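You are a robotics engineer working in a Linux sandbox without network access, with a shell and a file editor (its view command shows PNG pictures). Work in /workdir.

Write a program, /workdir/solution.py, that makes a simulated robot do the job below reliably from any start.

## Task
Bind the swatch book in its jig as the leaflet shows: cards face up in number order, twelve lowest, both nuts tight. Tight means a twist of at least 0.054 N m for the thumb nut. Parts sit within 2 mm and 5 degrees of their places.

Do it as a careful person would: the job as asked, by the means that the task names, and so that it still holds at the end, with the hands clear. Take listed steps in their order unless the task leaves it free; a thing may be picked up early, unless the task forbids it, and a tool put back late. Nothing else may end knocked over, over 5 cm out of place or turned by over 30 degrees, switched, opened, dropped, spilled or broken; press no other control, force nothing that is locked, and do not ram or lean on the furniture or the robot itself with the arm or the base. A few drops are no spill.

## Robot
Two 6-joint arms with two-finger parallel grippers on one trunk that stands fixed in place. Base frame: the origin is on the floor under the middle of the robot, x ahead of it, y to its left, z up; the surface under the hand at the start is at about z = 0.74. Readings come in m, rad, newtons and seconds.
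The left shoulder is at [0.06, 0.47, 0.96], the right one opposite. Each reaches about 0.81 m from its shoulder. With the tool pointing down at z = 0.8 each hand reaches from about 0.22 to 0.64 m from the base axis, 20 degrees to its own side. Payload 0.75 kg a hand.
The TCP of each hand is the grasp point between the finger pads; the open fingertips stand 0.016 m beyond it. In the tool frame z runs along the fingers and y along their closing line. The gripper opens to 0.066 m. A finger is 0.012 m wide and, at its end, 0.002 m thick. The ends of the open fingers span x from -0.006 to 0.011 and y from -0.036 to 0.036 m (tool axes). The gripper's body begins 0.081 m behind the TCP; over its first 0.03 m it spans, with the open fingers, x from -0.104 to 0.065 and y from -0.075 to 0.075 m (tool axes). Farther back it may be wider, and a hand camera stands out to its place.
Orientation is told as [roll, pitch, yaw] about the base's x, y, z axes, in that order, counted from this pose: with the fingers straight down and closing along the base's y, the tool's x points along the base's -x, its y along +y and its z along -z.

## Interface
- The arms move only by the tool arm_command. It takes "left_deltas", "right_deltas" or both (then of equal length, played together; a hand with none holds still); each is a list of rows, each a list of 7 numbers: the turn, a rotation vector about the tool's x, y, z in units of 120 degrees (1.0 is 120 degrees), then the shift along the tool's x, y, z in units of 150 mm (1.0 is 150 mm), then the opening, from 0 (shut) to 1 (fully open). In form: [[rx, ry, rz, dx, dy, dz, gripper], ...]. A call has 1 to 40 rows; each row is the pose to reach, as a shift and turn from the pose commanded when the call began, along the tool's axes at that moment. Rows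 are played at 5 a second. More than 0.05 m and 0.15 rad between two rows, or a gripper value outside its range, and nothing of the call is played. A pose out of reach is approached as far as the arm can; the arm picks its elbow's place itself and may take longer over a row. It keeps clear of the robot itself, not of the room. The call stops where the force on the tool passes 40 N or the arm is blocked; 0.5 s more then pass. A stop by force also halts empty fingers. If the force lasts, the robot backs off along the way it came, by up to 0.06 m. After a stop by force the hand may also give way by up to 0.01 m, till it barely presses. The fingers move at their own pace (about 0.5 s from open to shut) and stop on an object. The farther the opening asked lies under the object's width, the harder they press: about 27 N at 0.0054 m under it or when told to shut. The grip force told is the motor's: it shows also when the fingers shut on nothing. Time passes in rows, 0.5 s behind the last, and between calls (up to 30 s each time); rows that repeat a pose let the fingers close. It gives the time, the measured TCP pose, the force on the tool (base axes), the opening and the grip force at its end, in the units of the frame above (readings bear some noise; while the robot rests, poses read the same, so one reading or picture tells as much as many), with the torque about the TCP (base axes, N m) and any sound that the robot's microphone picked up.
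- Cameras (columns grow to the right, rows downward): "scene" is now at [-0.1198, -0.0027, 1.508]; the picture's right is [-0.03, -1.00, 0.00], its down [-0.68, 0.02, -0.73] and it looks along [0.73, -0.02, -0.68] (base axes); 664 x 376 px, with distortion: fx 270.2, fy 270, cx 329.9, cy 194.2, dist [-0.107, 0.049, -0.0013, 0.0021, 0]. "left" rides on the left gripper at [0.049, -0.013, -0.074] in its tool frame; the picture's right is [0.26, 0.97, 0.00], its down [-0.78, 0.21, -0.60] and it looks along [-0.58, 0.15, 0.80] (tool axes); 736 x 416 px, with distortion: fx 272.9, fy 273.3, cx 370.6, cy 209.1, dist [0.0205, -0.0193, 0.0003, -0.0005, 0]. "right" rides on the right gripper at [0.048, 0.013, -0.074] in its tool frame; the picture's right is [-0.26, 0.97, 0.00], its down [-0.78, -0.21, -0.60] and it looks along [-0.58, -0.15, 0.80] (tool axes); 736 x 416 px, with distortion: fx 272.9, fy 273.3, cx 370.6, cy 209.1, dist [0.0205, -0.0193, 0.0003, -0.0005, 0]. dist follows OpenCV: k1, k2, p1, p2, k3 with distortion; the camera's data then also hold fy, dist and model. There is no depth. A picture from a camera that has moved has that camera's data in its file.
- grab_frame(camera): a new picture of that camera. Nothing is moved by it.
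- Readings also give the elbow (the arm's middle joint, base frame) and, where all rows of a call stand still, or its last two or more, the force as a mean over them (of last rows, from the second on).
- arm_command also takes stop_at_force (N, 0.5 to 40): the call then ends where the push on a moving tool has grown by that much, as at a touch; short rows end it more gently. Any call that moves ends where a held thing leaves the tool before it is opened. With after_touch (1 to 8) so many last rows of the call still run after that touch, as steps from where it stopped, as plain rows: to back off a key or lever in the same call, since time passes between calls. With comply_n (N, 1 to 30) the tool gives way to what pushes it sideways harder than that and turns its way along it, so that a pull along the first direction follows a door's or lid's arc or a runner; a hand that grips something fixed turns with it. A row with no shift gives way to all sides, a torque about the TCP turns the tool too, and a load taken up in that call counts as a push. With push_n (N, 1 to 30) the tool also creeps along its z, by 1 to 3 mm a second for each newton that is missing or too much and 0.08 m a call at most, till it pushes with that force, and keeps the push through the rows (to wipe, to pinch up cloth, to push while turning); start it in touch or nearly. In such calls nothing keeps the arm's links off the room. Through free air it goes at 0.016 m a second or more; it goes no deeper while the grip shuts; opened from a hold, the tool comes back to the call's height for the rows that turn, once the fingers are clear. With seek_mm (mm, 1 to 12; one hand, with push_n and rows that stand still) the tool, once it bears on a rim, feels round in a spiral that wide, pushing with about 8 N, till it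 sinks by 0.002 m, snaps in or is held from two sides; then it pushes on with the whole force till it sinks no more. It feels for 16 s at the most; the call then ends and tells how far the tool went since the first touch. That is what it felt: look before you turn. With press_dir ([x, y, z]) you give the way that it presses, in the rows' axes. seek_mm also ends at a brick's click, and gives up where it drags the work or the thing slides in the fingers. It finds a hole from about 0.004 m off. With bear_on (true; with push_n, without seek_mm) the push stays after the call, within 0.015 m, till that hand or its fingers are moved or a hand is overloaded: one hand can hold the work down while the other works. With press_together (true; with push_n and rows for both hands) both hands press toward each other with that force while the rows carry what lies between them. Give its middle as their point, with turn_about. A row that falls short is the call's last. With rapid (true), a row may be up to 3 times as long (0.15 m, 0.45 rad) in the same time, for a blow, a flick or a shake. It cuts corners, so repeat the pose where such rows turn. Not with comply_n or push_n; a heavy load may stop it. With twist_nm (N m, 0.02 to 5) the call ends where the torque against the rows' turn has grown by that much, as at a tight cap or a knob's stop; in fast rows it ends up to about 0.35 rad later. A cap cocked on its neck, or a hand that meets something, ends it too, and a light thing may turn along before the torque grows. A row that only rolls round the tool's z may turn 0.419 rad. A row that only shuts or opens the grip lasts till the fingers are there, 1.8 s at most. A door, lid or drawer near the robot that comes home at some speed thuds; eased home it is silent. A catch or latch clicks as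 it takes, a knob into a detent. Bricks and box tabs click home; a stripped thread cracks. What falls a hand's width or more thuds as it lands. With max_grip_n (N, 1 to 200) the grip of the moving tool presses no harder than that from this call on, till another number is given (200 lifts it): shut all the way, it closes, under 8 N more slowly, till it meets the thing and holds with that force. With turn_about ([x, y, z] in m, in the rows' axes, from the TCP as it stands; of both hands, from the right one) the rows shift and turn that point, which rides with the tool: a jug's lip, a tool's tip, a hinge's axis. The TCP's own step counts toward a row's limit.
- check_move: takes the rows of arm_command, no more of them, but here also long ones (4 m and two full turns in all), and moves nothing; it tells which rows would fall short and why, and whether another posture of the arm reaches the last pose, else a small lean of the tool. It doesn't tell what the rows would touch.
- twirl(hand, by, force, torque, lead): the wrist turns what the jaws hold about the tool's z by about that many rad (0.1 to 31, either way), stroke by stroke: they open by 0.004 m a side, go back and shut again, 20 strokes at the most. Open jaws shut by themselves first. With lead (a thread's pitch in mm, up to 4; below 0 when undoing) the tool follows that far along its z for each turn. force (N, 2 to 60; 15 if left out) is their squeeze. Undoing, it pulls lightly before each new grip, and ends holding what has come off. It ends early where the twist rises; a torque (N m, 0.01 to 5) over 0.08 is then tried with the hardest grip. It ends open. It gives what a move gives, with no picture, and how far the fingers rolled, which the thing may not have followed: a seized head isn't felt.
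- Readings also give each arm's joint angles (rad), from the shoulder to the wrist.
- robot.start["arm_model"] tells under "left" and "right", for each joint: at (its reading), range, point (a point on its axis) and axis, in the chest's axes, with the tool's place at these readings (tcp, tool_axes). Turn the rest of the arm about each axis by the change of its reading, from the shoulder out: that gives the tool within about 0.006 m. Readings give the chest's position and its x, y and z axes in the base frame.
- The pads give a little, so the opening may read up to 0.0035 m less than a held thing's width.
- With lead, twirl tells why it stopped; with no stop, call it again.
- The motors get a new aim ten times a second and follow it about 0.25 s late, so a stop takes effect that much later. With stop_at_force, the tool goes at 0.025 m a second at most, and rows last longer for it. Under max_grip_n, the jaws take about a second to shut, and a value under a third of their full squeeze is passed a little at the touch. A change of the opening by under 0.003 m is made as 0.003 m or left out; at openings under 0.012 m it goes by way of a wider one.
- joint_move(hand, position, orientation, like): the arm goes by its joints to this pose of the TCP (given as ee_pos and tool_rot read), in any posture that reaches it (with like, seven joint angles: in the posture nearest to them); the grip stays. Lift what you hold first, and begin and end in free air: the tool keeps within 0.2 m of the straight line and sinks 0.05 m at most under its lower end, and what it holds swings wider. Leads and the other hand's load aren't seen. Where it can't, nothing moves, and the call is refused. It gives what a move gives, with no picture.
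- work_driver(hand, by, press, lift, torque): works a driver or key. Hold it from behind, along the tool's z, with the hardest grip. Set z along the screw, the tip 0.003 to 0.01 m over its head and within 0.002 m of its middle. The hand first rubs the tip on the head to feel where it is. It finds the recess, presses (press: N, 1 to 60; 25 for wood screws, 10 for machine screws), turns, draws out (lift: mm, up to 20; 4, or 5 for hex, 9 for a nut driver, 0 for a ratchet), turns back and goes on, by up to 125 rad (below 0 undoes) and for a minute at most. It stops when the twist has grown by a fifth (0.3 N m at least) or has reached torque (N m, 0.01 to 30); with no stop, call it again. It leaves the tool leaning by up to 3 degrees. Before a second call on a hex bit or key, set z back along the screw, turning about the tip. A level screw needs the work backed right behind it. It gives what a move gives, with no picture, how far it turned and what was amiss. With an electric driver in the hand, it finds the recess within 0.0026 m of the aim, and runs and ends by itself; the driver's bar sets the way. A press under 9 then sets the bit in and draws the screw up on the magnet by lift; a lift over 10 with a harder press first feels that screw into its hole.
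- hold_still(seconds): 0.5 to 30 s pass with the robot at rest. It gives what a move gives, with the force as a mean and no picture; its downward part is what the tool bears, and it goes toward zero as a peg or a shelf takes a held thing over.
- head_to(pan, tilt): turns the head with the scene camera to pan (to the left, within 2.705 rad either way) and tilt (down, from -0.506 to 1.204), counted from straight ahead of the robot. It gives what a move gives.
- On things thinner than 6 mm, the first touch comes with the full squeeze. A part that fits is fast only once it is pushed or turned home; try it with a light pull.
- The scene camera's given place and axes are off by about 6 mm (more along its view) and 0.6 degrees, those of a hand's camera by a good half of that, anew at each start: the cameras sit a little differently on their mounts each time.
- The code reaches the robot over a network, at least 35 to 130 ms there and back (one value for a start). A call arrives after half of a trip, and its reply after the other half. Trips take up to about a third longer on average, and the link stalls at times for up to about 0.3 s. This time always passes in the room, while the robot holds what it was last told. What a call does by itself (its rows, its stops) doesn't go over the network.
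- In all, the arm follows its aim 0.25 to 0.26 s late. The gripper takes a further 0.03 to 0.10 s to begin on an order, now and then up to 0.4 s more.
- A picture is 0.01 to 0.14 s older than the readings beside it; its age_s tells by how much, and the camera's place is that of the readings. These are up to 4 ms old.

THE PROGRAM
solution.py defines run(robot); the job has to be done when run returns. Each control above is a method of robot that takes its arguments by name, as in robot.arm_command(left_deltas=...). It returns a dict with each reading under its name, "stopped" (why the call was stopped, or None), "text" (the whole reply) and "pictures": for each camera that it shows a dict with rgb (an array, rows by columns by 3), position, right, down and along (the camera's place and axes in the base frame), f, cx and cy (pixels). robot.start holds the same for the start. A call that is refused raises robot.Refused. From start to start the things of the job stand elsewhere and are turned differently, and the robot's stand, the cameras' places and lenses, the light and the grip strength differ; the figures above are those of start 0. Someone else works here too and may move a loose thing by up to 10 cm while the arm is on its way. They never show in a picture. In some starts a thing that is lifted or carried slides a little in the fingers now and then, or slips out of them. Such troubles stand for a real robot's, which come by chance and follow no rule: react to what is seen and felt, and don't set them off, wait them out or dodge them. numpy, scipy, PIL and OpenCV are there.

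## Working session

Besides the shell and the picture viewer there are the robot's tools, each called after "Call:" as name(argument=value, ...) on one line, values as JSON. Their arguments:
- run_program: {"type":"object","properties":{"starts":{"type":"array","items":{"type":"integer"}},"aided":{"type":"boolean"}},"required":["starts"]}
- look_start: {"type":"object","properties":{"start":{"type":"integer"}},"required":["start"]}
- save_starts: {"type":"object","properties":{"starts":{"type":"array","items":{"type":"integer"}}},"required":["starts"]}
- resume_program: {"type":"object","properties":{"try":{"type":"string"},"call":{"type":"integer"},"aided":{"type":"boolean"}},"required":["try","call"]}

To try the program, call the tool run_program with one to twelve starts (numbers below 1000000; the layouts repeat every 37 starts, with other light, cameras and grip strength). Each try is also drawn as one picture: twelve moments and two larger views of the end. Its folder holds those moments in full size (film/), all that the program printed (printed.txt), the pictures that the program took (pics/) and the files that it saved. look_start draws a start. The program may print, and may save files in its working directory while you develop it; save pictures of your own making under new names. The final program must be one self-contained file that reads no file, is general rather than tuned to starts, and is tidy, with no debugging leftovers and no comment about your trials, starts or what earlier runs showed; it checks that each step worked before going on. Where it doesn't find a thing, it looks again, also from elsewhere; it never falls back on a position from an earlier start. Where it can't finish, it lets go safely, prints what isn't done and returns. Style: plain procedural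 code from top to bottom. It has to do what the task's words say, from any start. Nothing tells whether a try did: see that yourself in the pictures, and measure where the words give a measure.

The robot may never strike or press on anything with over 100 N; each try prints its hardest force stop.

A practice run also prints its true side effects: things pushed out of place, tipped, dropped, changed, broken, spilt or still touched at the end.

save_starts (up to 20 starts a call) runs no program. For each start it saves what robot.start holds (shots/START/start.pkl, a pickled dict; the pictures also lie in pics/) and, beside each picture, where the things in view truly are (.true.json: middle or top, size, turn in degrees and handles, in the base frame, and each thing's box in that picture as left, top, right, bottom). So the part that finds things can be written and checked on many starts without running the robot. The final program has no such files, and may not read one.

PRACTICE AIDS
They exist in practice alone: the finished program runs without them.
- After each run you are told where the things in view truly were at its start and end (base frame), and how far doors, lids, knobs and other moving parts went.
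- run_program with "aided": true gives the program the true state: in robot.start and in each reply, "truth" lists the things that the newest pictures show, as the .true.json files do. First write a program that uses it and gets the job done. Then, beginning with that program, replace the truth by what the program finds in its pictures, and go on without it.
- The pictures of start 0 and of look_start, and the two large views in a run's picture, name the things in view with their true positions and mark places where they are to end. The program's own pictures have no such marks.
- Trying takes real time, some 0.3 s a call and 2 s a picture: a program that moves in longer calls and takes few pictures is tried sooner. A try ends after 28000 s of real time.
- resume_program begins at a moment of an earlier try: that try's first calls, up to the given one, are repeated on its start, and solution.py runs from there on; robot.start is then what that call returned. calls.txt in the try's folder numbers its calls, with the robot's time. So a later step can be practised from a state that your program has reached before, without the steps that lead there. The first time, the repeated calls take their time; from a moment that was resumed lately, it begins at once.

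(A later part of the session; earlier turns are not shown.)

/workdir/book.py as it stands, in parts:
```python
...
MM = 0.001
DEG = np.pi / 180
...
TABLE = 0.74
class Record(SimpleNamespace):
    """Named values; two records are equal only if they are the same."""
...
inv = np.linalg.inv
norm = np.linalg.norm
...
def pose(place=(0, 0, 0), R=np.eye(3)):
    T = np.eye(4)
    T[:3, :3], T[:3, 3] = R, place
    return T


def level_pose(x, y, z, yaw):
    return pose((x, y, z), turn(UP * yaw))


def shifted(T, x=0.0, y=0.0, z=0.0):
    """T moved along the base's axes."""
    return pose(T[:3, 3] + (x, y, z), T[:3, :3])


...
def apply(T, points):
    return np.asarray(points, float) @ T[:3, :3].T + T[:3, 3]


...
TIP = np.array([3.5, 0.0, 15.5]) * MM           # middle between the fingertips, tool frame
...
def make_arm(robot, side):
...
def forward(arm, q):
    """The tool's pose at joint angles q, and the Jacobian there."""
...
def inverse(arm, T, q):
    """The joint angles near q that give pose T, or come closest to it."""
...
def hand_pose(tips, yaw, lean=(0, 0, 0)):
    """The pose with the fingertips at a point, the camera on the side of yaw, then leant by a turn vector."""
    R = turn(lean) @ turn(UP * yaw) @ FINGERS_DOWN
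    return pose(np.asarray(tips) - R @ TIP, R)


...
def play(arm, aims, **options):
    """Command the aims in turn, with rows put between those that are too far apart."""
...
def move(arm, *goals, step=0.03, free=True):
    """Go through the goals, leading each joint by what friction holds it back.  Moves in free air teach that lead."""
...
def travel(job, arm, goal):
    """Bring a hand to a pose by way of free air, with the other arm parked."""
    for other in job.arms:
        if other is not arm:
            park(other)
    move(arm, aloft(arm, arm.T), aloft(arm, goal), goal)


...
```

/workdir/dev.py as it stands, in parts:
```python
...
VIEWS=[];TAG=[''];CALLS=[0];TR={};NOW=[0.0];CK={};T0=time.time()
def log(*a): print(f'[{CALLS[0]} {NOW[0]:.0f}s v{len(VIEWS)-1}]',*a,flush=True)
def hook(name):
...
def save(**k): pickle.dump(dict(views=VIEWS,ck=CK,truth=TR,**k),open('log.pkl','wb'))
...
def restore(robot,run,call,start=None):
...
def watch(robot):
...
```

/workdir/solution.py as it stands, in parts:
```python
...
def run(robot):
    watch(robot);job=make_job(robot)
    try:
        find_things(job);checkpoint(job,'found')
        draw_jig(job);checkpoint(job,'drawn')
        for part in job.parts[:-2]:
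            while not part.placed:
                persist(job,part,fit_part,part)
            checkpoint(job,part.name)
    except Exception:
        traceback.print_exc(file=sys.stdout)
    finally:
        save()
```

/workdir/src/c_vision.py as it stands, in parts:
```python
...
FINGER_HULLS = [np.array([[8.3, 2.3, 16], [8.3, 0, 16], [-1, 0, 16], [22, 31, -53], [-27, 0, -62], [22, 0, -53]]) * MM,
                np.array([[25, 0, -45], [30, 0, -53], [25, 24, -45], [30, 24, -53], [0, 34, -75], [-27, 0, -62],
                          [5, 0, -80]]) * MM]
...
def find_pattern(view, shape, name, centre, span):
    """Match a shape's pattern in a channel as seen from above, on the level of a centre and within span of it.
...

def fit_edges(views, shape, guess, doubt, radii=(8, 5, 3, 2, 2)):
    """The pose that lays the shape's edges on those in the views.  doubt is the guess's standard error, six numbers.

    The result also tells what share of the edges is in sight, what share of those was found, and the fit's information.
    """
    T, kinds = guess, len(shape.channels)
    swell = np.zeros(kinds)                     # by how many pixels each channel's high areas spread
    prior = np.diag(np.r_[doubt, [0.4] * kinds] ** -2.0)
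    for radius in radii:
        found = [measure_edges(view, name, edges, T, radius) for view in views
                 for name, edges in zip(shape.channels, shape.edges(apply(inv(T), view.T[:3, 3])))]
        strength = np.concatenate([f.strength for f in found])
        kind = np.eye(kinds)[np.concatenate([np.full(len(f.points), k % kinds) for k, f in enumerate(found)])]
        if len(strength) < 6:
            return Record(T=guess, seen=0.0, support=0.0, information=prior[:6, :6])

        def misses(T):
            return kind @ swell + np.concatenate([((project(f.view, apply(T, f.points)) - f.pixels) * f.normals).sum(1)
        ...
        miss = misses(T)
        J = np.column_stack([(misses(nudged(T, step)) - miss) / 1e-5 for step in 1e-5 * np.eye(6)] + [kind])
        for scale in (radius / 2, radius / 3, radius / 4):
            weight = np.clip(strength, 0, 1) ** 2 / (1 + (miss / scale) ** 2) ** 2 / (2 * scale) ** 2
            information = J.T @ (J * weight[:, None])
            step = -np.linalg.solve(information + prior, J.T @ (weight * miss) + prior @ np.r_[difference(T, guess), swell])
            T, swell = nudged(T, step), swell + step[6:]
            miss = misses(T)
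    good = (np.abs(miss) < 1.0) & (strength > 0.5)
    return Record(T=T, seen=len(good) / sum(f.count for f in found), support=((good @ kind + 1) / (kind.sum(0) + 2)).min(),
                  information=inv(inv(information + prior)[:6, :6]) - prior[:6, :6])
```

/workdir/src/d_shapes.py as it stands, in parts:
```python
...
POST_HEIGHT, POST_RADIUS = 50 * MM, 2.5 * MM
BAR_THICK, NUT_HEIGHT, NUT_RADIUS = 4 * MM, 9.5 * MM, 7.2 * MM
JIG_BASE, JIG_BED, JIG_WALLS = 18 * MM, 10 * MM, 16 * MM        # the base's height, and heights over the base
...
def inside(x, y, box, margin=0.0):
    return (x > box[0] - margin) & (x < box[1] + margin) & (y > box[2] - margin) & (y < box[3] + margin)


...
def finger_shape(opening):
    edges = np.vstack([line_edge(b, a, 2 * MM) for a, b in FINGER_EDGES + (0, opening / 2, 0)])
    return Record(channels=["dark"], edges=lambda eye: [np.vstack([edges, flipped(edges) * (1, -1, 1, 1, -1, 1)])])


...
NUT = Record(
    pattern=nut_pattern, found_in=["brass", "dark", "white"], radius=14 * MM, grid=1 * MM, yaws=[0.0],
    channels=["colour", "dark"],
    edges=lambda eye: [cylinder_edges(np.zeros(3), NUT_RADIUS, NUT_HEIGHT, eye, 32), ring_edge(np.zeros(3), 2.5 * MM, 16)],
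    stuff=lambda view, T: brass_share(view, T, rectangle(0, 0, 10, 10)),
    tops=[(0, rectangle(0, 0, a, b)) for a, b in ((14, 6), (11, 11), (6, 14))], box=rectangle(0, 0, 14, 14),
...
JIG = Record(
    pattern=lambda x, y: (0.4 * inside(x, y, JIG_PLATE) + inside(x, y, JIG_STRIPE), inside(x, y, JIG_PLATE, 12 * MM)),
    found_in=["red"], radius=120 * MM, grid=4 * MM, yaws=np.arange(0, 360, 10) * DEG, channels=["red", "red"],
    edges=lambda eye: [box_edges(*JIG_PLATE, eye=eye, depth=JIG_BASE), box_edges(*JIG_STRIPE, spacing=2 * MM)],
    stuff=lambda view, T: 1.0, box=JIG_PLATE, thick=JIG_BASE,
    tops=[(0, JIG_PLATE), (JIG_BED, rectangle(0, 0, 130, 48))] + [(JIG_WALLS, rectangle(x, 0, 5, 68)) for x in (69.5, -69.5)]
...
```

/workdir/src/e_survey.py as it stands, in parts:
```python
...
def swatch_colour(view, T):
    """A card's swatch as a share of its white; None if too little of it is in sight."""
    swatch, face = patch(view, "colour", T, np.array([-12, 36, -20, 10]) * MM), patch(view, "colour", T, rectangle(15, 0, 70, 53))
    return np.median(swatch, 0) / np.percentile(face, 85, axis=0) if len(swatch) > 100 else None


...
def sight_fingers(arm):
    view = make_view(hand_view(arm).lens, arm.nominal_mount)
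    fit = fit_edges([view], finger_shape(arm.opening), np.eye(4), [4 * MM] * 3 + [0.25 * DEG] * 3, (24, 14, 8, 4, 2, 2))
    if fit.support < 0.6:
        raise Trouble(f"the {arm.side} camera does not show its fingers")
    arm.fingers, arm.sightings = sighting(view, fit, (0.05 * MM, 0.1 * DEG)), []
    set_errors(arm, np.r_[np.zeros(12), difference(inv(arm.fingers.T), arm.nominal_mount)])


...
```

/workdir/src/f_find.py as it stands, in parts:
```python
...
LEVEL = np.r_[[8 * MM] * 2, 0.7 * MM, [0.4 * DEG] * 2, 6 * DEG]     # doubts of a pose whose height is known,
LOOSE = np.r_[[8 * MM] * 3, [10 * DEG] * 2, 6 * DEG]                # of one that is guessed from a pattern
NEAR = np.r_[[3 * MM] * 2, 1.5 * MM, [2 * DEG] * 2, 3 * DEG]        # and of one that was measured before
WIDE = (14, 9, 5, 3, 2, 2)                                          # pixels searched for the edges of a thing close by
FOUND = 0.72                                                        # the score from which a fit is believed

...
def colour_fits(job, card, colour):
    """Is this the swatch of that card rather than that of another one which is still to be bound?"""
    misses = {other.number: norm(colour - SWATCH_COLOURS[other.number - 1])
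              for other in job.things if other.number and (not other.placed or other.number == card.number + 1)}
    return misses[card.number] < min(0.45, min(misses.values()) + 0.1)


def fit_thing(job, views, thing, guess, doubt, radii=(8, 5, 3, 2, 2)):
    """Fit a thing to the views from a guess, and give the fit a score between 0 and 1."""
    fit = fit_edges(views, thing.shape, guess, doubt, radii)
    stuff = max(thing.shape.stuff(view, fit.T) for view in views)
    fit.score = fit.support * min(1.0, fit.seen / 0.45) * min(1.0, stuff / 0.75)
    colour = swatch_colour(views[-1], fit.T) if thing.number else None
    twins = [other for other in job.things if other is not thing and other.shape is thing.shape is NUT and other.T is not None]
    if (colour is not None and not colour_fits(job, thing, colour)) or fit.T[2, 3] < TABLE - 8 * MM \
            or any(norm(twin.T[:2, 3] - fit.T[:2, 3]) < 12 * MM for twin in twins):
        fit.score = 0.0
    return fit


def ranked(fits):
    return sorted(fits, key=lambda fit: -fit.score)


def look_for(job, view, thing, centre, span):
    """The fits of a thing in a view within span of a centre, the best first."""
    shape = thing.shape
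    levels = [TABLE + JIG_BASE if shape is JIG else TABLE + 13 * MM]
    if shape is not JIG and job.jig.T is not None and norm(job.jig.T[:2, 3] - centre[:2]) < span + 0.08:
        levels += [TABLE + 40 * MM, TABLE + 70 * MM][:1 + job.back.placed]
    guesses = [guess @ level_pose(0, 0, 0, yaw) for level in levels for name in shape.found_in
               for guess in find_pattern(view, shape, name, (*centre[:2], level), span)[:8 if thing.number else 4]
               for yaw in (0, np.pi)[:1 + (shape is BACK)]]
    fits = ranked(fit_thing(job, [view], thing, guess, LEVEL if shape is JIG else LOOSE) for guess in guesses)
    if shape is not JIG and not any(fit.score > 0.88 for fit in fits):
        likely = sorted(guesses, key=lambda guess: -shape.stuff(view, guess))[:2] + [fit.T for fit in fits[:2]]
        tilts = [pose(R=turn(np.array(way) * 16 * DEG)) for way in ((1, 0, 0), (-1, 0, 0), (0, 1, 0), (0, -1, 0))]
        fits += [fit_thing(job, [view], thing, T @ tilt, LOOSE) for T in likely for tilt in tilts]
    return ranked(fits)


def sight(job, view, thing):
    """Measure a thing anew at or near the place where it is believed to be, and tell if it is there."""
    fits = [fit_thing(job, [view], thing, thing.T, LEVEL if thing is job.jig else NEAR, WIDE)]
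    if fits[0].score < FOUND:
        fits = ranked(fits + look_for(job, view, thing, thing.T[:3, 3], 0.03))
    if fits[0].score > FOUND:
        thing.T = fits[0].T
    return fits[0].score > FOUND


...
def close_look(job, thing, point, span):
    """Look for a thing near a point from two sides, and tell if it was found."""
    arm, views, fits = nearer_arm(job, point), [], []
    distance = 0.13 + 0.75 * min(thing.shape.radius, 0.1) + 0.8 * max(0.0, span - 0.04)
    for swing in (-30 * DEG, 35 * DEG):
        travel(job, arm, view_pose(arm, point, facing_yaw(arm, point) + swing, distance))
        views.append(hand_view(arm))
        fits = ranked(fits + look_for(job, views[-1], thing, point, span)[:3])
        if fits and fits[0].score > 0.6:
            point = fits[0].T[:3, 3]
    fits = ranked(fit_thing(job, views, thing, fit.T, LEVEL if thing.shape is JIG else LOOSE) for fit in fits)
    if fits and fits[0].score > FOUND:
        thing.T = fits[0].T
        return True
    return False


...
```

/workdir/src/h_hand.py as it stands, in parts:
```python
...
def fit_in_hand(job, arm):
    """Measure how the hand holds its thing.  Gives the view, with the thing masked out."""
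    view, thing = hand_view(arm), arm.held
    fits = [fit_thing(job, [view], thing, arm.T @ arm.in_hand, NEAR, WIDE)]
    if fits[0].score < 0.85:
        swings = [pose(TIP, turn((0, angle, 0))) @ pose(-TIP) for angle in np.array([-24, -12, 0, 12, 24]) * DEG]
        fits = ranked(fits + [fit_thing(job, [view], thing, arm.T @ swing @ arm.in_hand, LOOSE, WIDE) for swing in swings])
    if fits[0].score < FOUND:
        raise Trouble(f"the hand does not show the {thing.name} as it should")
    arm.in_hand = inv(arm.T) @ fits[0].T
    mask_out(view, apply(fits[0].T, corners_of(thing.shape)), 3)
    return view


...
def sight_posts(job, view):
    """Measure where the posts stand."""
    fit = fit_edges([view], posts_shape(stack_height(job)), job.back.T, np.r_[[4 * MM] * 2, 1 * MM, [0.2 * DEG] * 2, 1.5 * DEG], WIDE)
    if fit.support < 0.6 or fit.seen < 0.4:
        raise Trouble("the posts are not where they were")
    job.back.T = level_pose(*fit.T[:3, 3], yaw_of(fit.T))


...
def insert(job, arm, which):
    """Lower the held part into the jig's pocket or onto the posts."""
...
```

View /workdir/pics/m.png

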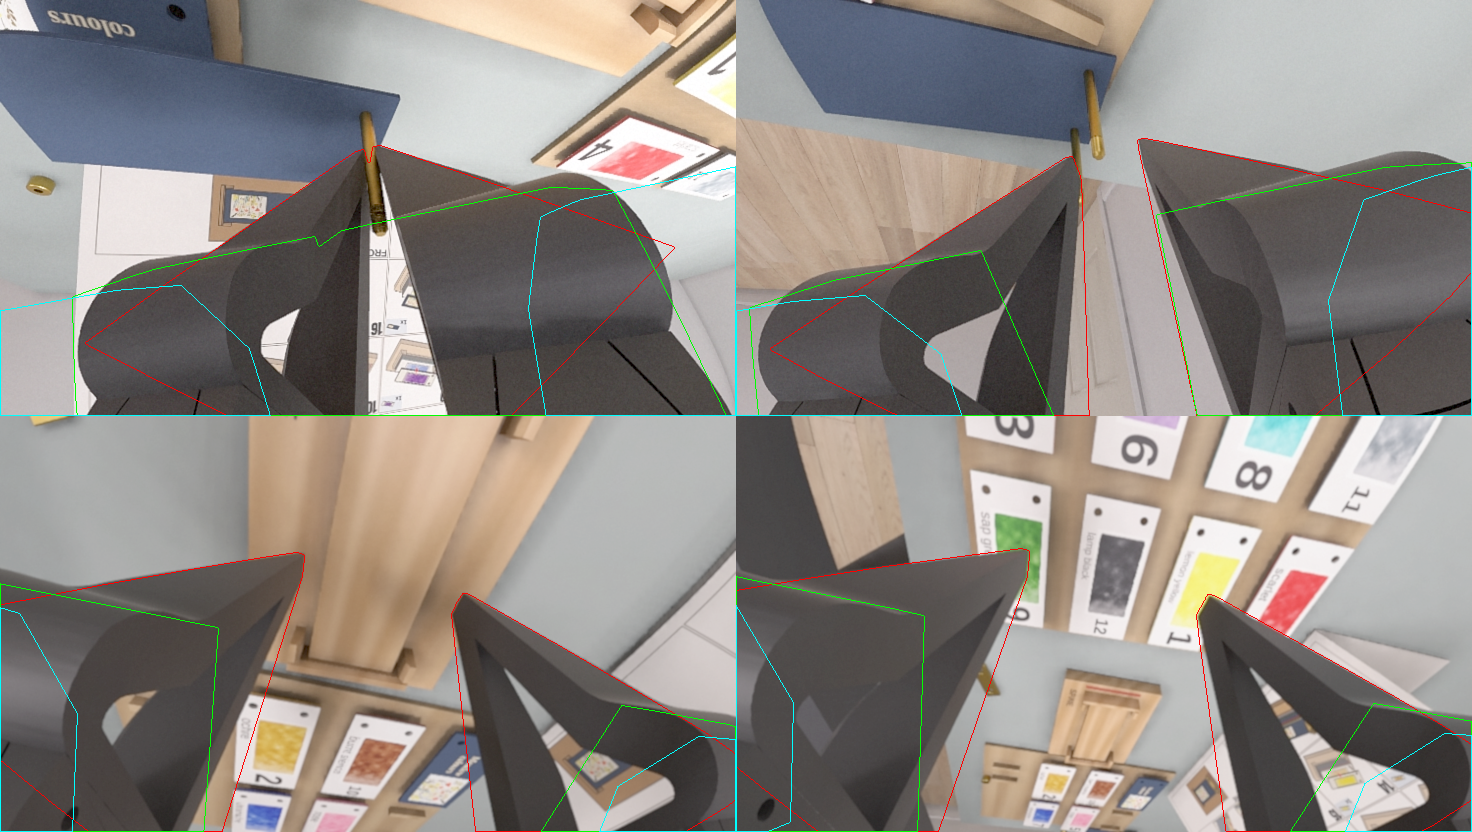

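```bash
cd /workdir; python - <<'E'
s=open('src/c_vision.py').read()
s=s.replace("[25, 24, -45], [30, 24, -53], [0, 34, -75]","[26, 28, -45], [31, 28, -53], [0, 36, -75]")
s=s.replace('''def fit_edges(views, shape, guess, doubt, radii=(8, 5, 3, 2, 2)):
    """The pose that lays the shape's edges on those in the views.  doubt is the guess's standard error, six numbers.

    The result also tells what share of the edges is in sight, what share of those was found, and the fit's information.
    """
''','''def fit_edges(views, shape, guess, doubt, close=False):
    """The pose that lays the shape's edges on those in the views.  doubt is the guess's standard error, six numbers.

    The result also tells what share of the edges is in sight, what share of those was found, and the fit's information.
    Of a thing close by, the edges are sought farther off and a whole kind of them may be out of sight.
    """
''')
s=s.replace("    for radius in radii:\n","    for radius in (14, 9, 5, 3, 2, 2) if close else (8, 5, 3, 2, 2):\n")
s=s.replace('''    good = (np.abs(miss) < 1.0) & (strength > 0.5)
    return Record(T=T, seen=len(good) / sum(f.count for f in found), support=((good @ kind + 1) / (kind.sum(0) + 2)).min(),
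''','''    good = (np.abs(miss) < 1.0 + 0.4 * (close or len(views) > 1)) & (strength > 0.5)
    support = (good @ kind + 1 + 3 * close) / (kind.sum(0) + 2 + 2 * close)
    return Record(T=T, seen=len(good) / sum(f.count for f in found), support=support.min(),
''')
open('src/c_vision.py','w').write(s)
s=open('src/e_survey.py').read()
s=s.replace('''    fit = fit_edges([view], finger_shape(arm.opening), np.eye(4), [4 * MM] * 3 + [0.25 * DEG] * 3, (24, 14, 8, 4, 2, 2))
''','''    fits = [fit_edges([view], finger_shape(arm.opening), pose(np.array(shift) * MM), [4 * MM] * 3 + [0.25 * DEG] * 3, True)
            for shift in ((0, 0, 0), (4, 0, 2), (-4, 0, -2), (0, 4, 0), (0, -4, 0))]
    fit = max(fits, key=lambda fit: fit.support)
''')
open('src/e_survey.py','w').write(s)
s=open('src/f_find.py').read()
s=s.replace('''WIDE = (14, 9, 5, 3, 2, 2)                                          # pixels searched for the edges of a thing close by
''','')
a=s.index('def fit_thing');b=s.index('def ranked')
s=s[:a]+'''def is_taken(job, thing, place):
    """Would a nut at this place be the other nut, or a hole of the bar?"""
    return any(other is not thing and other.T is not None and norm(other.T[2, 3] - place[2]) < 0.03 - 0.02 * other.placed
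               and inside(*apply(inv(other.T), place)[:2], other.shape.box, 3 * MM)
               for other in job.nuts + [job.bar] * (not job.bar.placed))


def fit_thing(job, views, thing, guess, doubt, close=False):
    """Fit a thing to the views from a guess, and give the fit a score between 0 and 1."""
    fit = fit_edges(views, thing.shape, guess, doubt, close)
    stuff = max(thing.shape.stuff(view, fit.T) for view in views)
    fit.score = fit.support * min(1.0, fit.seen / (0.25 if close else 0.45)) * min(1.0, stuff / 0.75)
    colour = swatch_colour(views[-1], fit.T) if thing.number else None
    if (colour is not None and not colour_fits(job, thing, colour)) or fit.T[2, 3] < TABLE - 8 * MM \\
            or (thing.shape is NUT and is_taken(job, thing, fit.T[:3, 3])):
        fit.score = 0.0
    return fit


'''+s[b:]
s=s.replace('''    levels = [TABLE + JIG_BASE if shape is JIG else TABLE + 13 * MM]
    if shape is not JIG and job.jig.T is not None and norm(job.jig.T[:2, 3] - centre[:2]) < span + 0.08:
        levels += [TABLE + 40 * MM, TABLE + 70 * MM][:1 + job.back.placed]
    guesses = [guess @ level_pose(0, 0, 0, yaw) for level in levels for name in shape.found_in
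               for guess in find_pattern(view, shape, name, (*centre[:2], level), span)[:8 if thing.number else 4]
''','''    areas = [((*centre[:2], TABLE + (JIG_BASE if shape is JIG else 13 * MM)), span)]
    if shape is not JIG and job.jig.T is not None and norm(job.jig.T[:2, 3] - centre[:2]) < span + 0.08:
        areas += [((*job.jig.T[:2, 3], TABLE + z * MM), 0.08) for z in (35, 60, 85)[:3 if job.back.placed else 1]]
    guesses = [guess @ level_pose(0, 0, 0, yaw) for area in areas for name in shape.found_in
               for guess in find_pattern(view, shape, name, *area)[:8 if thing.number else 4]
''')
s=s.replace("LEVEL if thing is job.jig else NEAR, WIDE)]","LEVEL if thing is job.jig else NEAR, close=True)]")
s=s.replace('''    fits = ranked(fit_thing(job, views, thing, fit.T, LEVEL if thing.shape is JIG else LOOSE) for fit in fits)
''','''    joint = ranked(fit_thing(job, views, thing, fit.T, LEVEL if thing.shape is JIG else LOOSE) for fit in fits)
    fits = [fit for fit in joint if fit.score > FOUND] + [fit for fit in fits if fit.score > 0.85]
''').replace('''    if fits and fits[0].score > FOUND:
        thing.T = fits[0].T
        return True
    return False
''','''    if fits:
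        thing.T = fits[0].T
    return bool(fits)
''')
open('src/f_find.py','w').write(s)
s=open('src/h_hand.py').read()
s=s.replace("NEAR, WIDE)","NEAR, close=True)").replace("LOOSE, WIDE)","LOOSE, close=True)").replace("1.5 * DEG], WIDE)","1.5 * DEG], close=True)")
open('src/h_hand.py','w').write(s)
s=open('src/d_shapes.py').read()
s=s.replace("9.5 * MM, 7.2 * MM","10 * MM, 7.2 * MM")
open('src/d_shapes.py','w').write(s)
s=open('dev.py').read()
s=s.replace("*a,flush=True)","*a,file=open('log.txt','a'))")
s+='''
def failed():
    log(traceback.format_exc());print(traceback.format_exc().splitlines()[-1])
'''
open('dev.py','w').write(s)
s=open('solution.py').read()
s=s.replace("traceback.print_exc(file=sys.stdout)","failed()")
open('solution.py','w').write(s)
E
sh build.sh; python - <<'E'
import sys;sys.path.insert(0,'/workdir')
from dev import *
# finger fit check on saved starts
for s in range(0,37,3):
    st=pickle.load(open(f'shots/{s}/start.pkl','rb'));o=[]
    for side in('left','right'):
        r=Record(start=st,grab_frame=lambda camera:st);arm=make_arm(r,side);sight_fingers(arm);o.append(arm.errors[12:15]*1e3)
    print(s,*o)
E
```

```text
0 [-5.43 -0.1   2.89] [ 0.94 -1.51 -1.99]
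3 [ 4.15 -0.07 -9.15] [ 1.08 -0.37  1.43]
6 [-2.37  2.42  4.69] [ 4.28  4.31 -2.26]
9 [-1.7   1.69 -1.45] [0.43 0.8  1.71]
12 [-2.43  0.76  0.37] [-4.06 -2.23 -0.17]
15 [-0.52  3.6   5.56] [-2.2  -0.96  0.11]
18 [-7.38 -1.3   1.81] [-1.83  0.39 -2.87]
21 [ 1.06  2.21 -1.47] [-4.62 -1.77  1.64]
24 [ 1.32 -3.83 -3.94] [ 2.05  1.2  -1.05]
27 [-0.31 -3.01  2.62] [3.4  0.97 0.5 ]
30 [ 6.78 -1.74 -1.77] [ 0.62  4.86 -1.92]
33 [-3.18  0.59  0.79] [ 3.63 -3.9   0.01]
36 [ 4.74 -3.82 -0.6 ] [ 6.8  -0.69 -3.43]
```

Call:
run_program(starts=[27,4], aided=true)

```text
start 27: the program ran to its end; ended at 236 s after 135 calls; force stops 0; side effects: swatch back is still touched; swatch back does not stay where it was left; picture: runs/011_start27/film.png
truly, at the start (base frame, m): binding jig middle [0.435, 0.06, 0.757], turned -90.0 degrees; back cover middle [0.56, -0.378, 0.77], turned 173.0 degrees; lemon yellow swatch card middle [0.474, 0.285, 0.755], turned -87.0 degrees; ochre swatch card middle [0.395, -0.127, 0.755], turned -92.0 degrees; orange swatch card middle [0.302, 0.426, 0.755], turned -87.0 degrees; scarlet swatch card middle [0.556, 0.29, 0.755], turned -87.0 degrees; rose swatch card middle [0.47, -0.28, 0.755], turned -92.0 degrees; violet swatch card middle [0.384, 0.43, 0.755], turned -87.0 degrees; ultramarine swatch card middle [0.388, -0.276, 0.755], turned -92.0 degrees; turquoise swatch card middle [0.466, 0.435, 0.755], turned -87.0 degrees; sap green swatch card middle [0.311, 0.276, 0.755], turned -87.0 degrees; burnt sienna swatch card middle [0.477, -0.13, 0.755], turned -92.0 degrees; slate grey swatch card middle [0.548, 0.439, 0.755], turned -87.0 degrees; lamp black swatch card middle [0.393, 0.28, 0.755], turned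 -87.0 degrees; front cover middle [0.559, -0.134, 0.755], turned -92.0 degrees; spine bar middle [0.281, 0.1, 0.742], turned -161.0 degrees
truly, at the end (base frame, m): binding jig middle [0.41, 0.062, 0.757], turned -87.0 degrees; back cover middle [0.542, 0.006, 0.823], turned -87.0 degrees; lemon yellow swatch card middle [0.474, 0.285, 0.755], turned -87.0 degrees; ochre swatch card middle [0.395, -0.127, 0.755], turned -92.0 degrees; orange swatch card middle [0.302, 0.426, 0.755], turned -87.0 degrees; scarlet swatch card middle [0.556, 0.29, 0.755], turned -87.0 degrees; rose swatch card middle [0.47, -0.278, 0.755], turned -91.0 degrees; violet swatch card middle [0.384, 0.43, 0.755], turned -87.0 degrees; ultramarine swatch card middle [0.388, -0.276, 0.755], turned -92.0 degrees; turquoise swatch card middle [0.466, 0.435, 0.755], turned -87.0 degrees; sap green swatch card middle [0.311, 0.276, 0.755], turned -87.0 degrees; burnt sienna swatch card middle [0.477, -0.13, 0.755], turned -92.0 degrees; slate grey swatch card middle [0.548, 0.439, 0.755], turned -87.0 degrees; lamp black swatch card middle [0.393, 0.28, 0.755], turned -87.0 degrees; front cover middle [0.559, -0.134, 0.755], turned -92.0 degrees; spine bar middle [0.281, 0.1, 0.742], turned -161.0 degrees
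the jig is not where it was; trying again
book.Trouble: the jig is not where it was

start 4: the program ran to its end; ended at 320 s after 172 calls; force stops 0; side effects: none; picture: runs/011_start4/film.png
truly, at the start (base frame, m): binding jig middle [0.435, 0.01, 0.757], turned -90.0 degrees; back cover middle [0.497, -0.42, 0.771], turned -172.0 degrees; lemon yellow swatch card middle [0.466, 0.203, 0.755], turned -93.0 degrees; ochre swatch card middle [0.368, -0.172, 0.755], turned -92.0 degrees; orange swatch card middle [0.309, 0.361, 0.755], turned -93.0 degrees; scarlet swatch card middle [0.547, 0.199, 0.755], turned -93.0 degrees; rose swatch card middle [0.443, -0.324, 0.755], turned -92.0 degrees; violet swatch card middle [0.391, 0.357, 0.755], turned -93.0 degrees; ultramarine swatch card middle [0.362, -0.322, 0.755], turned -92.0 degrees; turquoise swatch card middle [0.473, 0.353, 0.755], turned -93.0 degrees; sap green swatch card middle [0.302, 0.211, 0.755], turned -93.0 degrees; burnt sienna swatch card middle [0.45, -0.176, 0.755], turned -92.0 degrees; slate grey swatch card middle [0.555, 0.349, 0.755], turned -93.0 degrees; lamp black swatch card middle [0.384, 0.207, 0.755], turned -93.0 degrees; front cover middle [0.532, -0.179, 0.755], turned -92.0 degrees; spine bar middle [0.616, -0.299, 0.742], turned 38.0 degrees
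truly, at the end (base frame, m): binding jig middle [0.435, 0.01, 0.757], turned -90.0 degrees; back cover middle [0.497, -0.42, 0.771], turned -172.0 degrees; lemon yellow swatch card middle [0.466, 0.203, 0.755], turned -93.0 degrees; ochre swatch card middle [0.368, -0.172, 0.755], turned -92.0 degrees; orange swatch card middle [0.309, 0.361, 0.755], turned -93.0 degrees; scarlet swatch card middle [0.547, 0.199, 0.755], turned -93.0 degrees; rose swatch card middle [0.443, -0.324, 0.755], turned -92.0 degrees; violet swatch card middle [0.391, 0.357, 0.755], turned -93.0 degrees; ultramarine swatch card middle [0.362, -0.322, 0.755], turned -92.0 degrees; turquoise swatch card middle [0.473, 0.353, 0.755], turned -93.0 degrees; sap green swatch card middle [0.302, 0.211, 0.755], turned -93.0 degrees; burnt sienna swatch card middle [0.45, -0.176, 0.755], turned -92.0 degrees; slate grey swatch card middle [0.555, 0.349, 0.755], turned -93.0 degrees; lamp black swatch card middle [0.384, 0.207, 0.755], turned -93.0 degrees; front cover middle [0.532, -0.179, 0.755], turned -92.0 degrees; spine bar middle [0.616, -0.299, 0.742], turned 38.0 degrees
book.Trouble: not found: second nut
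```

```bash
cd /workdir; grep -v '^ ' runs/011_start27/log.txt | tail -n +7 | cut -c1-190; echo; grep -v '^ ' runs/011_start4/log.txt | cut -c1-150
```

```text
[83 159s v38] CHECKPOINT found real 126s
[83 159s v38] TAKE jig left cost0.1 lean0 at [0.  0.  1.5] w48 o58
[86 169s v39] sight jig True s0.90/0.90/0.34 [434.73  54.14  18.3 ] y90.2 t0.1 d [ 0.15 -5.6  -0.21]  true [435.  60.  17.] y90.0 t0
[95 179s v39] held [ 0.15  0.3  -0.31] open 47.6
[104 192s v41] close jig True s0.98/0.98/0.67 [410.02  64.06  18.22] y92.3 t0.1  true [410.  65.  17.] y92.0 t0
[104 192s v41] CHECKPOINT drawn real 149s
[104 192s v41] TAKE back cover right cost5.6 lean35 at [54.  18.  24.7] w5 o23
[107 199s v42] sight back cover True s0.93/0.93/0.76 [ 561.58 -373.79    6.45] y-7.4 t8.1 d [ 0.78 -0.28 -0.42]  true [ 560. -378.   30.] y-7.0 t7
[116 209s v42] held [-0.4   3.14 -1.03] open 4.0
[119 217s v43] inhand s0.88/0.88/0.44 d [-2.38 -1.87  1.46] [-2.19  0.28 -1.41] open 4.0 F18.6
[119 217s v43] sight jig True s0.74/0.81/0.23 [411.    66.12  18.15] y92.1 t0.1 d [ 0.98  2.06 -0.07]  true [410.  65.  17.] y92.0 t0
[130 229s v43] settle 10 calls [1.5  1.55 1.7 ]
[132 231s v44] inhand s0.93/0.93/0.44 d [-0.53 -0.85  0.07] [ 0.84 -0.06 -1.29] open 4.0 F18.4
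[135 235s v45] inhand s0.91/0.91/0.45 d [-0.74 -0.    1.17] [-0.7   0.64  0.11] open 4.0 F18.7
[135 235s v45] sight jig False s0.29/0.33/0.22 [411.    66.12  18.15] y92.1 t0.1 d [0. 0. 0.]  true [410.  62.  17.] y93.0 t0
[135 235s v45] Traceback (most recent call last):
book.Trouble: the jig is not where it was


[52 91s v24] close jig True s0.98/0.98/0.67 [438.56   7.45  18.5 ] y89.7 t0.3  true [435.  10.  17.] y90.0 t0
[59 105s v27] close back cover True s0.98/0.98/0.99 [ 497.2  -418.65    6.98] y8.1 t6.4  true [ 497. -420.   31.] y8.0 t6
[63 112s v29] close front cover True s0.99/0.99/0.97 [ 533.61 -180.24   17.29] y87.1 t2.0  true [ 532. -179.   15.] y88.0 t0
[67 121s v31] close spine bar True s0.98/0.98/1.00 [ 616.98 -300.57    3.77] y37.4 t2.7  true [ 616. -299.    2.] y-142.0 t0
[77 141s v36] close first nut True s0.97/0.97/1.00 [ 676.63 -261.3    10.11] y0.2 t2.7 
[172 320s v80] Traceback (most recent call last):
book.Trouble: not found: second nut
```

```bash
cd /workdir; python show.py 011_start27 2 1 42 43 44 45
```

```text
(no output)
```

View /workdir/pics/m.png

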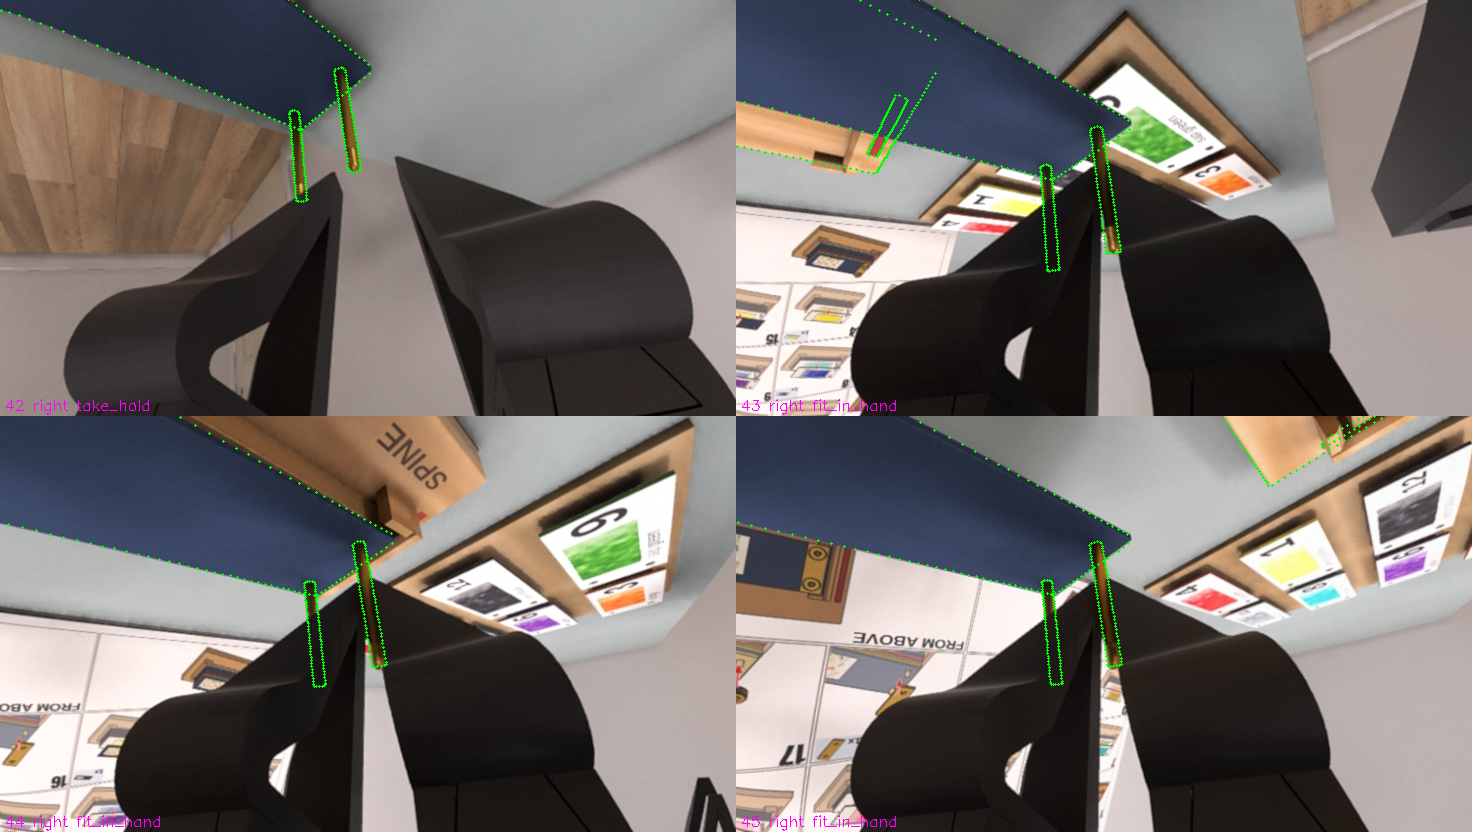

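```bash
cd /workdir; cp solution.py main_dev.py; cat > solution.py <<'E'
import sys
sys.path.insert(0,'/workdir')
from dev import *
def run(robot):
    watch(robot);job=restore(robot,'011_start27',104)
    D=[]
    try:
        rng=np.random.default_rng(0)
        for arm,lean in((job.arms[0],5),(job.arms[1],-25)):
            seat=shifted(job.jig.T,z=.11)
            hand=seat@hand_pose((.02,0,0),0,(0,lean*DEG,0))
            travel(job,arm,hand)
            for k in range(6):
                h=shifted(hand,*rng.uniform(-.005,.005,2))
                move(arm,shifted(h,.05,0,.02));move(arm,shifted(h,z=.012),h,step=.01)
                qa=inverse(arm,arm.aim,arm.q);D.append((arm.side,'arrive',qa,arm.q,apply(arm.T,TIP)-apply(h,TIP)))
                # small steps of single joints
                for j in ([0,3,4] if k%2 else [1,2,5]):
                    for d in (.1,.1,.1,.1,-.2,-.1,-.1,-.1,-.1,-.1) if k<2 else ():
                        qa=qa.copy();qa[j]+=d*DEG*(2 if j<3 else 1);play(arm,[forward(arm,qa)[0]]);D.append((arm.side,f'j{j}',qa,arm.q,0))
                if k>=2:
                    for z in(-.008,-.016,-.03):
                        move(arm,shifted(h,z=z),step=.002 if z>-.02 else .005,free=False);D.append((arm.side,'down',inverse(arm,arm.aim,arm.q),arm.q,apply(arm.T,TIP)-apply(shifted(h,z=z),TIP)))
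    except Exception:
        failed()
    finally:
        save(D=D)
E
```

```text
(no output)
```

Call:
resume_program(try="011_start27", call=104)

```text
start 27: the program ran to its end; ended at 392 s after 172 calls; force stops 0; side effects: none; picture: runs/012_start27/film.png
truly, at the start (base frame, m): binding jig middle [0.435, 0.06, 0.757], turned -90.0 degrees; back cover middle [0.56, -0.378, 0.77], turned 173.0 degrees; lemon yellow swatch card middle [0.474, 0.285, 0.755], turned -87.0 degrees; ochre swatch card middle [0.395, -0.127, 0.755], turned -92.0 degrees; orange swatch card middle [0.302, 0.426, 0.755], turned -87.0 degrees; scarlet swatch card middle [0.556, 0.29, 0.755], turned -87.0 degrees; rose swatch card middle [0.47, -0.28, 0.755], turned -92.0 degrees; violet swatch card middle [0.384, 0.43, 0.755], turned -87.0 degrees; ultramarine swatch card middle [0.388, -0.276, 0.755], turned -92.0 degrees; turquoise swatch card middle [0.466, 0.435, 0.755], turned -87.0 degrees; sap green swatch card middle [0.311, 0.276, 0.755], turned -87.0 degrees; burnt sienna swatch card middle [0.477, -0.13, 0.755], turned -92.0 degrees; slate grey swatch card middle [0.548, 0.439, 0.755], turned -87.0 degrees; lamp black swatch card middle [0.393, 0.28, 0.755], turned -87.0 degrees; front cover middle [0.559, -0.134, 0.755], turned -92.0 degrees; spine bar middle [0.281, 0.1, 0.742], turned -161.0 degrees
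truly, at the end (base frame, m): binding jig middle [0.41, 0.065, 0.757], turned -88.0 degrees; back cover middle [0.56, -0.378, 0.77], turned 173.0 degrees; lemon yellow swatch card middle [0.474, 0.285, 0.755], turned -87.0 degrees; ochre swatch card middle [0.395, -0.127, 0.755], turned -92.0 degrees; orange swatch card middle [0.302, 0.426, 0.755], turned -87.0 degrees; scarlet swatch card middle [0.556, 0.29, 0.755], turned -87.0 degrees; rose swatch card middle [0.47, -0.28, 0.755], turned -92.0 degrees; violet swatch card middle [0.384, 0.43, 0.755], turned -87.0 degrees; ultramarine swatch card middle [0.388, -0.276, 0.755], turned -92.0 degrees; turquoise swatch card middle [0.466, 0.435, 0.755], turned -87.0 degrees; sap green swatch card middle [0.311, 0.276, 0.755], turned -87.0 degrees; burnt sienna swatch card middle [0.477, -0.13, 0.755], turned -92.0 degrees; slate grey swatch card middle [0.548, 0.439, 0.755], turned -87.0 degrees; lamp black swatch card middle [0.393, 0.28, 0.755], turned -87.0 degrees; front cover middle [0.559, -0.134, 0.755], turned -92.0 degrees; spine bar middle [0.281, 0.1, 0.742], turned -161.0 degrees
```

```bash
cd /workdir; cat > t8.py <<'E'
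from dev import *
D=pickle.load(open('runs/012_start27/log.pkl','rb'))['D']
last=None;row=''
for side,k,qa,q,e in D:
    if k[0]=='j':
        j=int(k[1])
        if k!=lk: print(row);row=f'{side} {k}: '
        row+=f'({np.degrees(qa-last[0])[j]:+.1f}>{np.degrees(q-last[1])[j]:+.2f},o{np.abs(np.delete(np.degrees(q-last[1]),j)).max():.2f}) '
    else:
        if k=='arrive': print(row);row=f'{side} arrive {e*1e3}'
        else: row+=f' down {e*1e3}'
    last=qa,q;lk=k
print(row)
E
python t8.py
```

```text
left arrive [-0.09  1.48 -2.7 ]
left j1: (+0.2>+0.02,o0.19) (+0.2>+0.13,o0.16) (+0.2>+0.14,o0.06) (+0.2>+0.25,o0.20) (-0.4>+0.03,o0.17) (-0.2>-0.03,o0.23) (-0.2>+0.06,o0.33) (-0.2>-0.06,o0.29) (-0.2>+0.00,o0.32) (-0.2>+0.00,o0.60) 
left j2: (+0.2>-0.01,o0.29) (+0.2>+0.42,o0.22) (+0.2>+0.24,o0.07) (+0.2>+0.46,o0.28) (-0.4>+0.02,o0.35) (-0.2>-0.06,o0.12) (-0.2>-0.51,o0.31) (-0.2>-0.21,o0.05) (-0.2>-0.43,o0.19) (-0.2>-0.17,o0.35) 
left j5: (+0.1>-0.00,o0.04) (+0.1>-0.02,o0.11) (+0.1>+0.00,o0.07) (+0.1>+0.01,o0.04) (-0.2>+0.04,o0.05) (-0.1>+0.00,o0.01) (-0.1>-0.03,o0.04) (-0.1>+0.00,o0.03) (-0.1>-0.33,o0.15) (-0.1>+0.02,o0.02) 
left arrive [-0.05  1.05 -5.18]
left j0: (+0.2>+0.08,o0.06) (+0.2>+0.10,o0.13) (+0.2>+0.08,o0.10) (+0.2>+0.26,o0.37) (-0.4>-0.03,o0.33) (-0.2>-0.05,o0.05) (-0.2>-0.18,o0.10) (-0.2>-0.12,o0.38) (-0.2>-0.07,o0.05) (-0.2>-0.53,o0.32) 
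left j3: (+0.1>-0.00,o0.10) (+0.1>-0.05,o0.15) (+0.1>+0.12,o0.11) (+0.1>-0.00,o0.03) (-0.2>-0.00,o0.01) (-0.1>-0.00,o0.15) (-0.1>+0.00,o0.02) (-0.1>+0.00,o0.03) (-0.1>-0.34,o0.20) (-0.1>-0.00,o0.03) 
left j4: (+0.1>+0.00,o0.00) (+0.1>-0.14,o0.05) (+0.1>+0.10,o0.09) (+0.1>-0.23,o0.08) (-0.2>-0.09,o0.06) (-0.1>+0.05,o0.06) (-0.1>+0.00,o0.00) (-0.1>+0.09,o0.09) (-0.1>-0.17,o0.14) (-0.1>-0.00,o0.00) 
left arrive [ 1.46  0.52 -0.34] down [1.07 0.73 1.95] down [ 1.57 -0.08  4.24] down [ 2.04 -0.52  4.66]
left arrive [-0.41  1.44 -5.1 ] down [0.74 0.1  2.66] down [ 1.53 -0.26  3.97] down [ 1.47 -0.59  4.57]
left arrive [ 0.52 -0.05 -4.01] down [0.3  0.01 1.58] down [ 0.95 -0.74  4.46] down [ 0.41 -0.69  3.77]
left arrive [-0.19  1.55 -4.79] down [0.97 0.27 0.67] down [ 1.38 -0.65  4.75] down [ 1.08 -0.14  4.55]
right arrive [ 5.08 -1.65 -7.81]
right j1: (+0.2>-0.05,o1.00) (+0.2>+0.18,o0.78) (+0.2>+0.03,o0.36) (+0.2>+0.07,o0.25) (-0.4>+0.08,o0.18) (-0.2>-0.15,o0.39) (-0.2>+0.06,o0.08) (-0.2>+0.08,o0.82) (-0.2>-0.08,o0.11) (-0.2>+0.03,o0.17) 
right j2: (+0.2>+0.40,o0.55) (+0.2>+0.85,o0.42) (+0.2>-0.00,o0.40) (+0.2>+0.72,o0.55) (-0.4>-0.33,o0.57) (-0.2>-1.21,o0.81) (-0.2>-0.05,o0.03) (-0.2>-0.09,o0.74) (-0.2>+0.04,o0.03) (-0.2>-0.11,o0.37) 
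right j5: (+0.1>+0.06,o0.21) (+0.1>-0.14,o0.14) (+0.1>+0.02,o0.04) (+0.1>+0.03,o0.08) (-0.2>+0.01,o0.15) (-0.1>-0.01,o0.04) (-0.1>-0.05,o0.15) (-0.1>+0.09,o0.11) (-0.1>+0.03,o0.13) (-0.1>-0.09,o0.47) 
right arrive [  3.53  -3.27 -14.57]
right j0: (+0.2>+0.19,o0.27) (+0.2>+0.03,o0.45) (+0.2>+0.27,o0.11) (+0.2>+0.25,o0.26) (-0.4>-0.01,o0.30) (-0.2>-0.02,o0.22) (-0.2>-0.27,o0.32) (-0.2>-0.04,o0.12) (-0.2>-0.31,o0.18) (-0.2>-0.27,o0.14) 
right j3: (+0.1>-0.02,o0.13) (+0.1>+0.00,o0.00) (+0.1>+0.01,o0.07) (+0.1>+0.37,o0.23) (-0.2>+0.00,o0.13) (-0.1>-0.07,o0.21) (-0.1>+0.01,o0.06) (-0.1>-0.10,o0.20) (-0.1>+0.00,o0.02) (-0.1>+0.01,o0.06) 
right j4: (+0.1>+0.79,o0.62) (+0.1>+0.02,o0.05) (+0.1>+0.01,o0.01) (+0.1>+0.02,o0.05) (-0.2>+0.04,o0.06) (-0.1>+0.00,o0.00) (-0.1>-0.68,o0.26) (-0.1>-0.06,o0.12) (-0.1>+0.00,o0.00) (-0.1>+0.33,o0.09) 
right arrive [ 2.77  0.14 -6.08] down [  2.16  -1.01 -11.78] down [  1.66  -1.45 -10.96] down [3.9  1.02 2.03]
right arrive [36.34  0.94 19.74] down [36.07  1.05 27.91] down [36.51  1.56 37.54] down [35.93  1.58 50.25]
right arrive [-64.84 -64.74  36.32] down [ -7.15  12.74 -12.58] down [ -9.75   7.98 -12.2 ] down [-9.96  7.67 -5.27]
right arrive [-2.71  9.7  -3.34] down [-5.    7.39 -1.79] down [-3.39  8.25 -4.97] down [-4.16  8.28 -1.26]
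```

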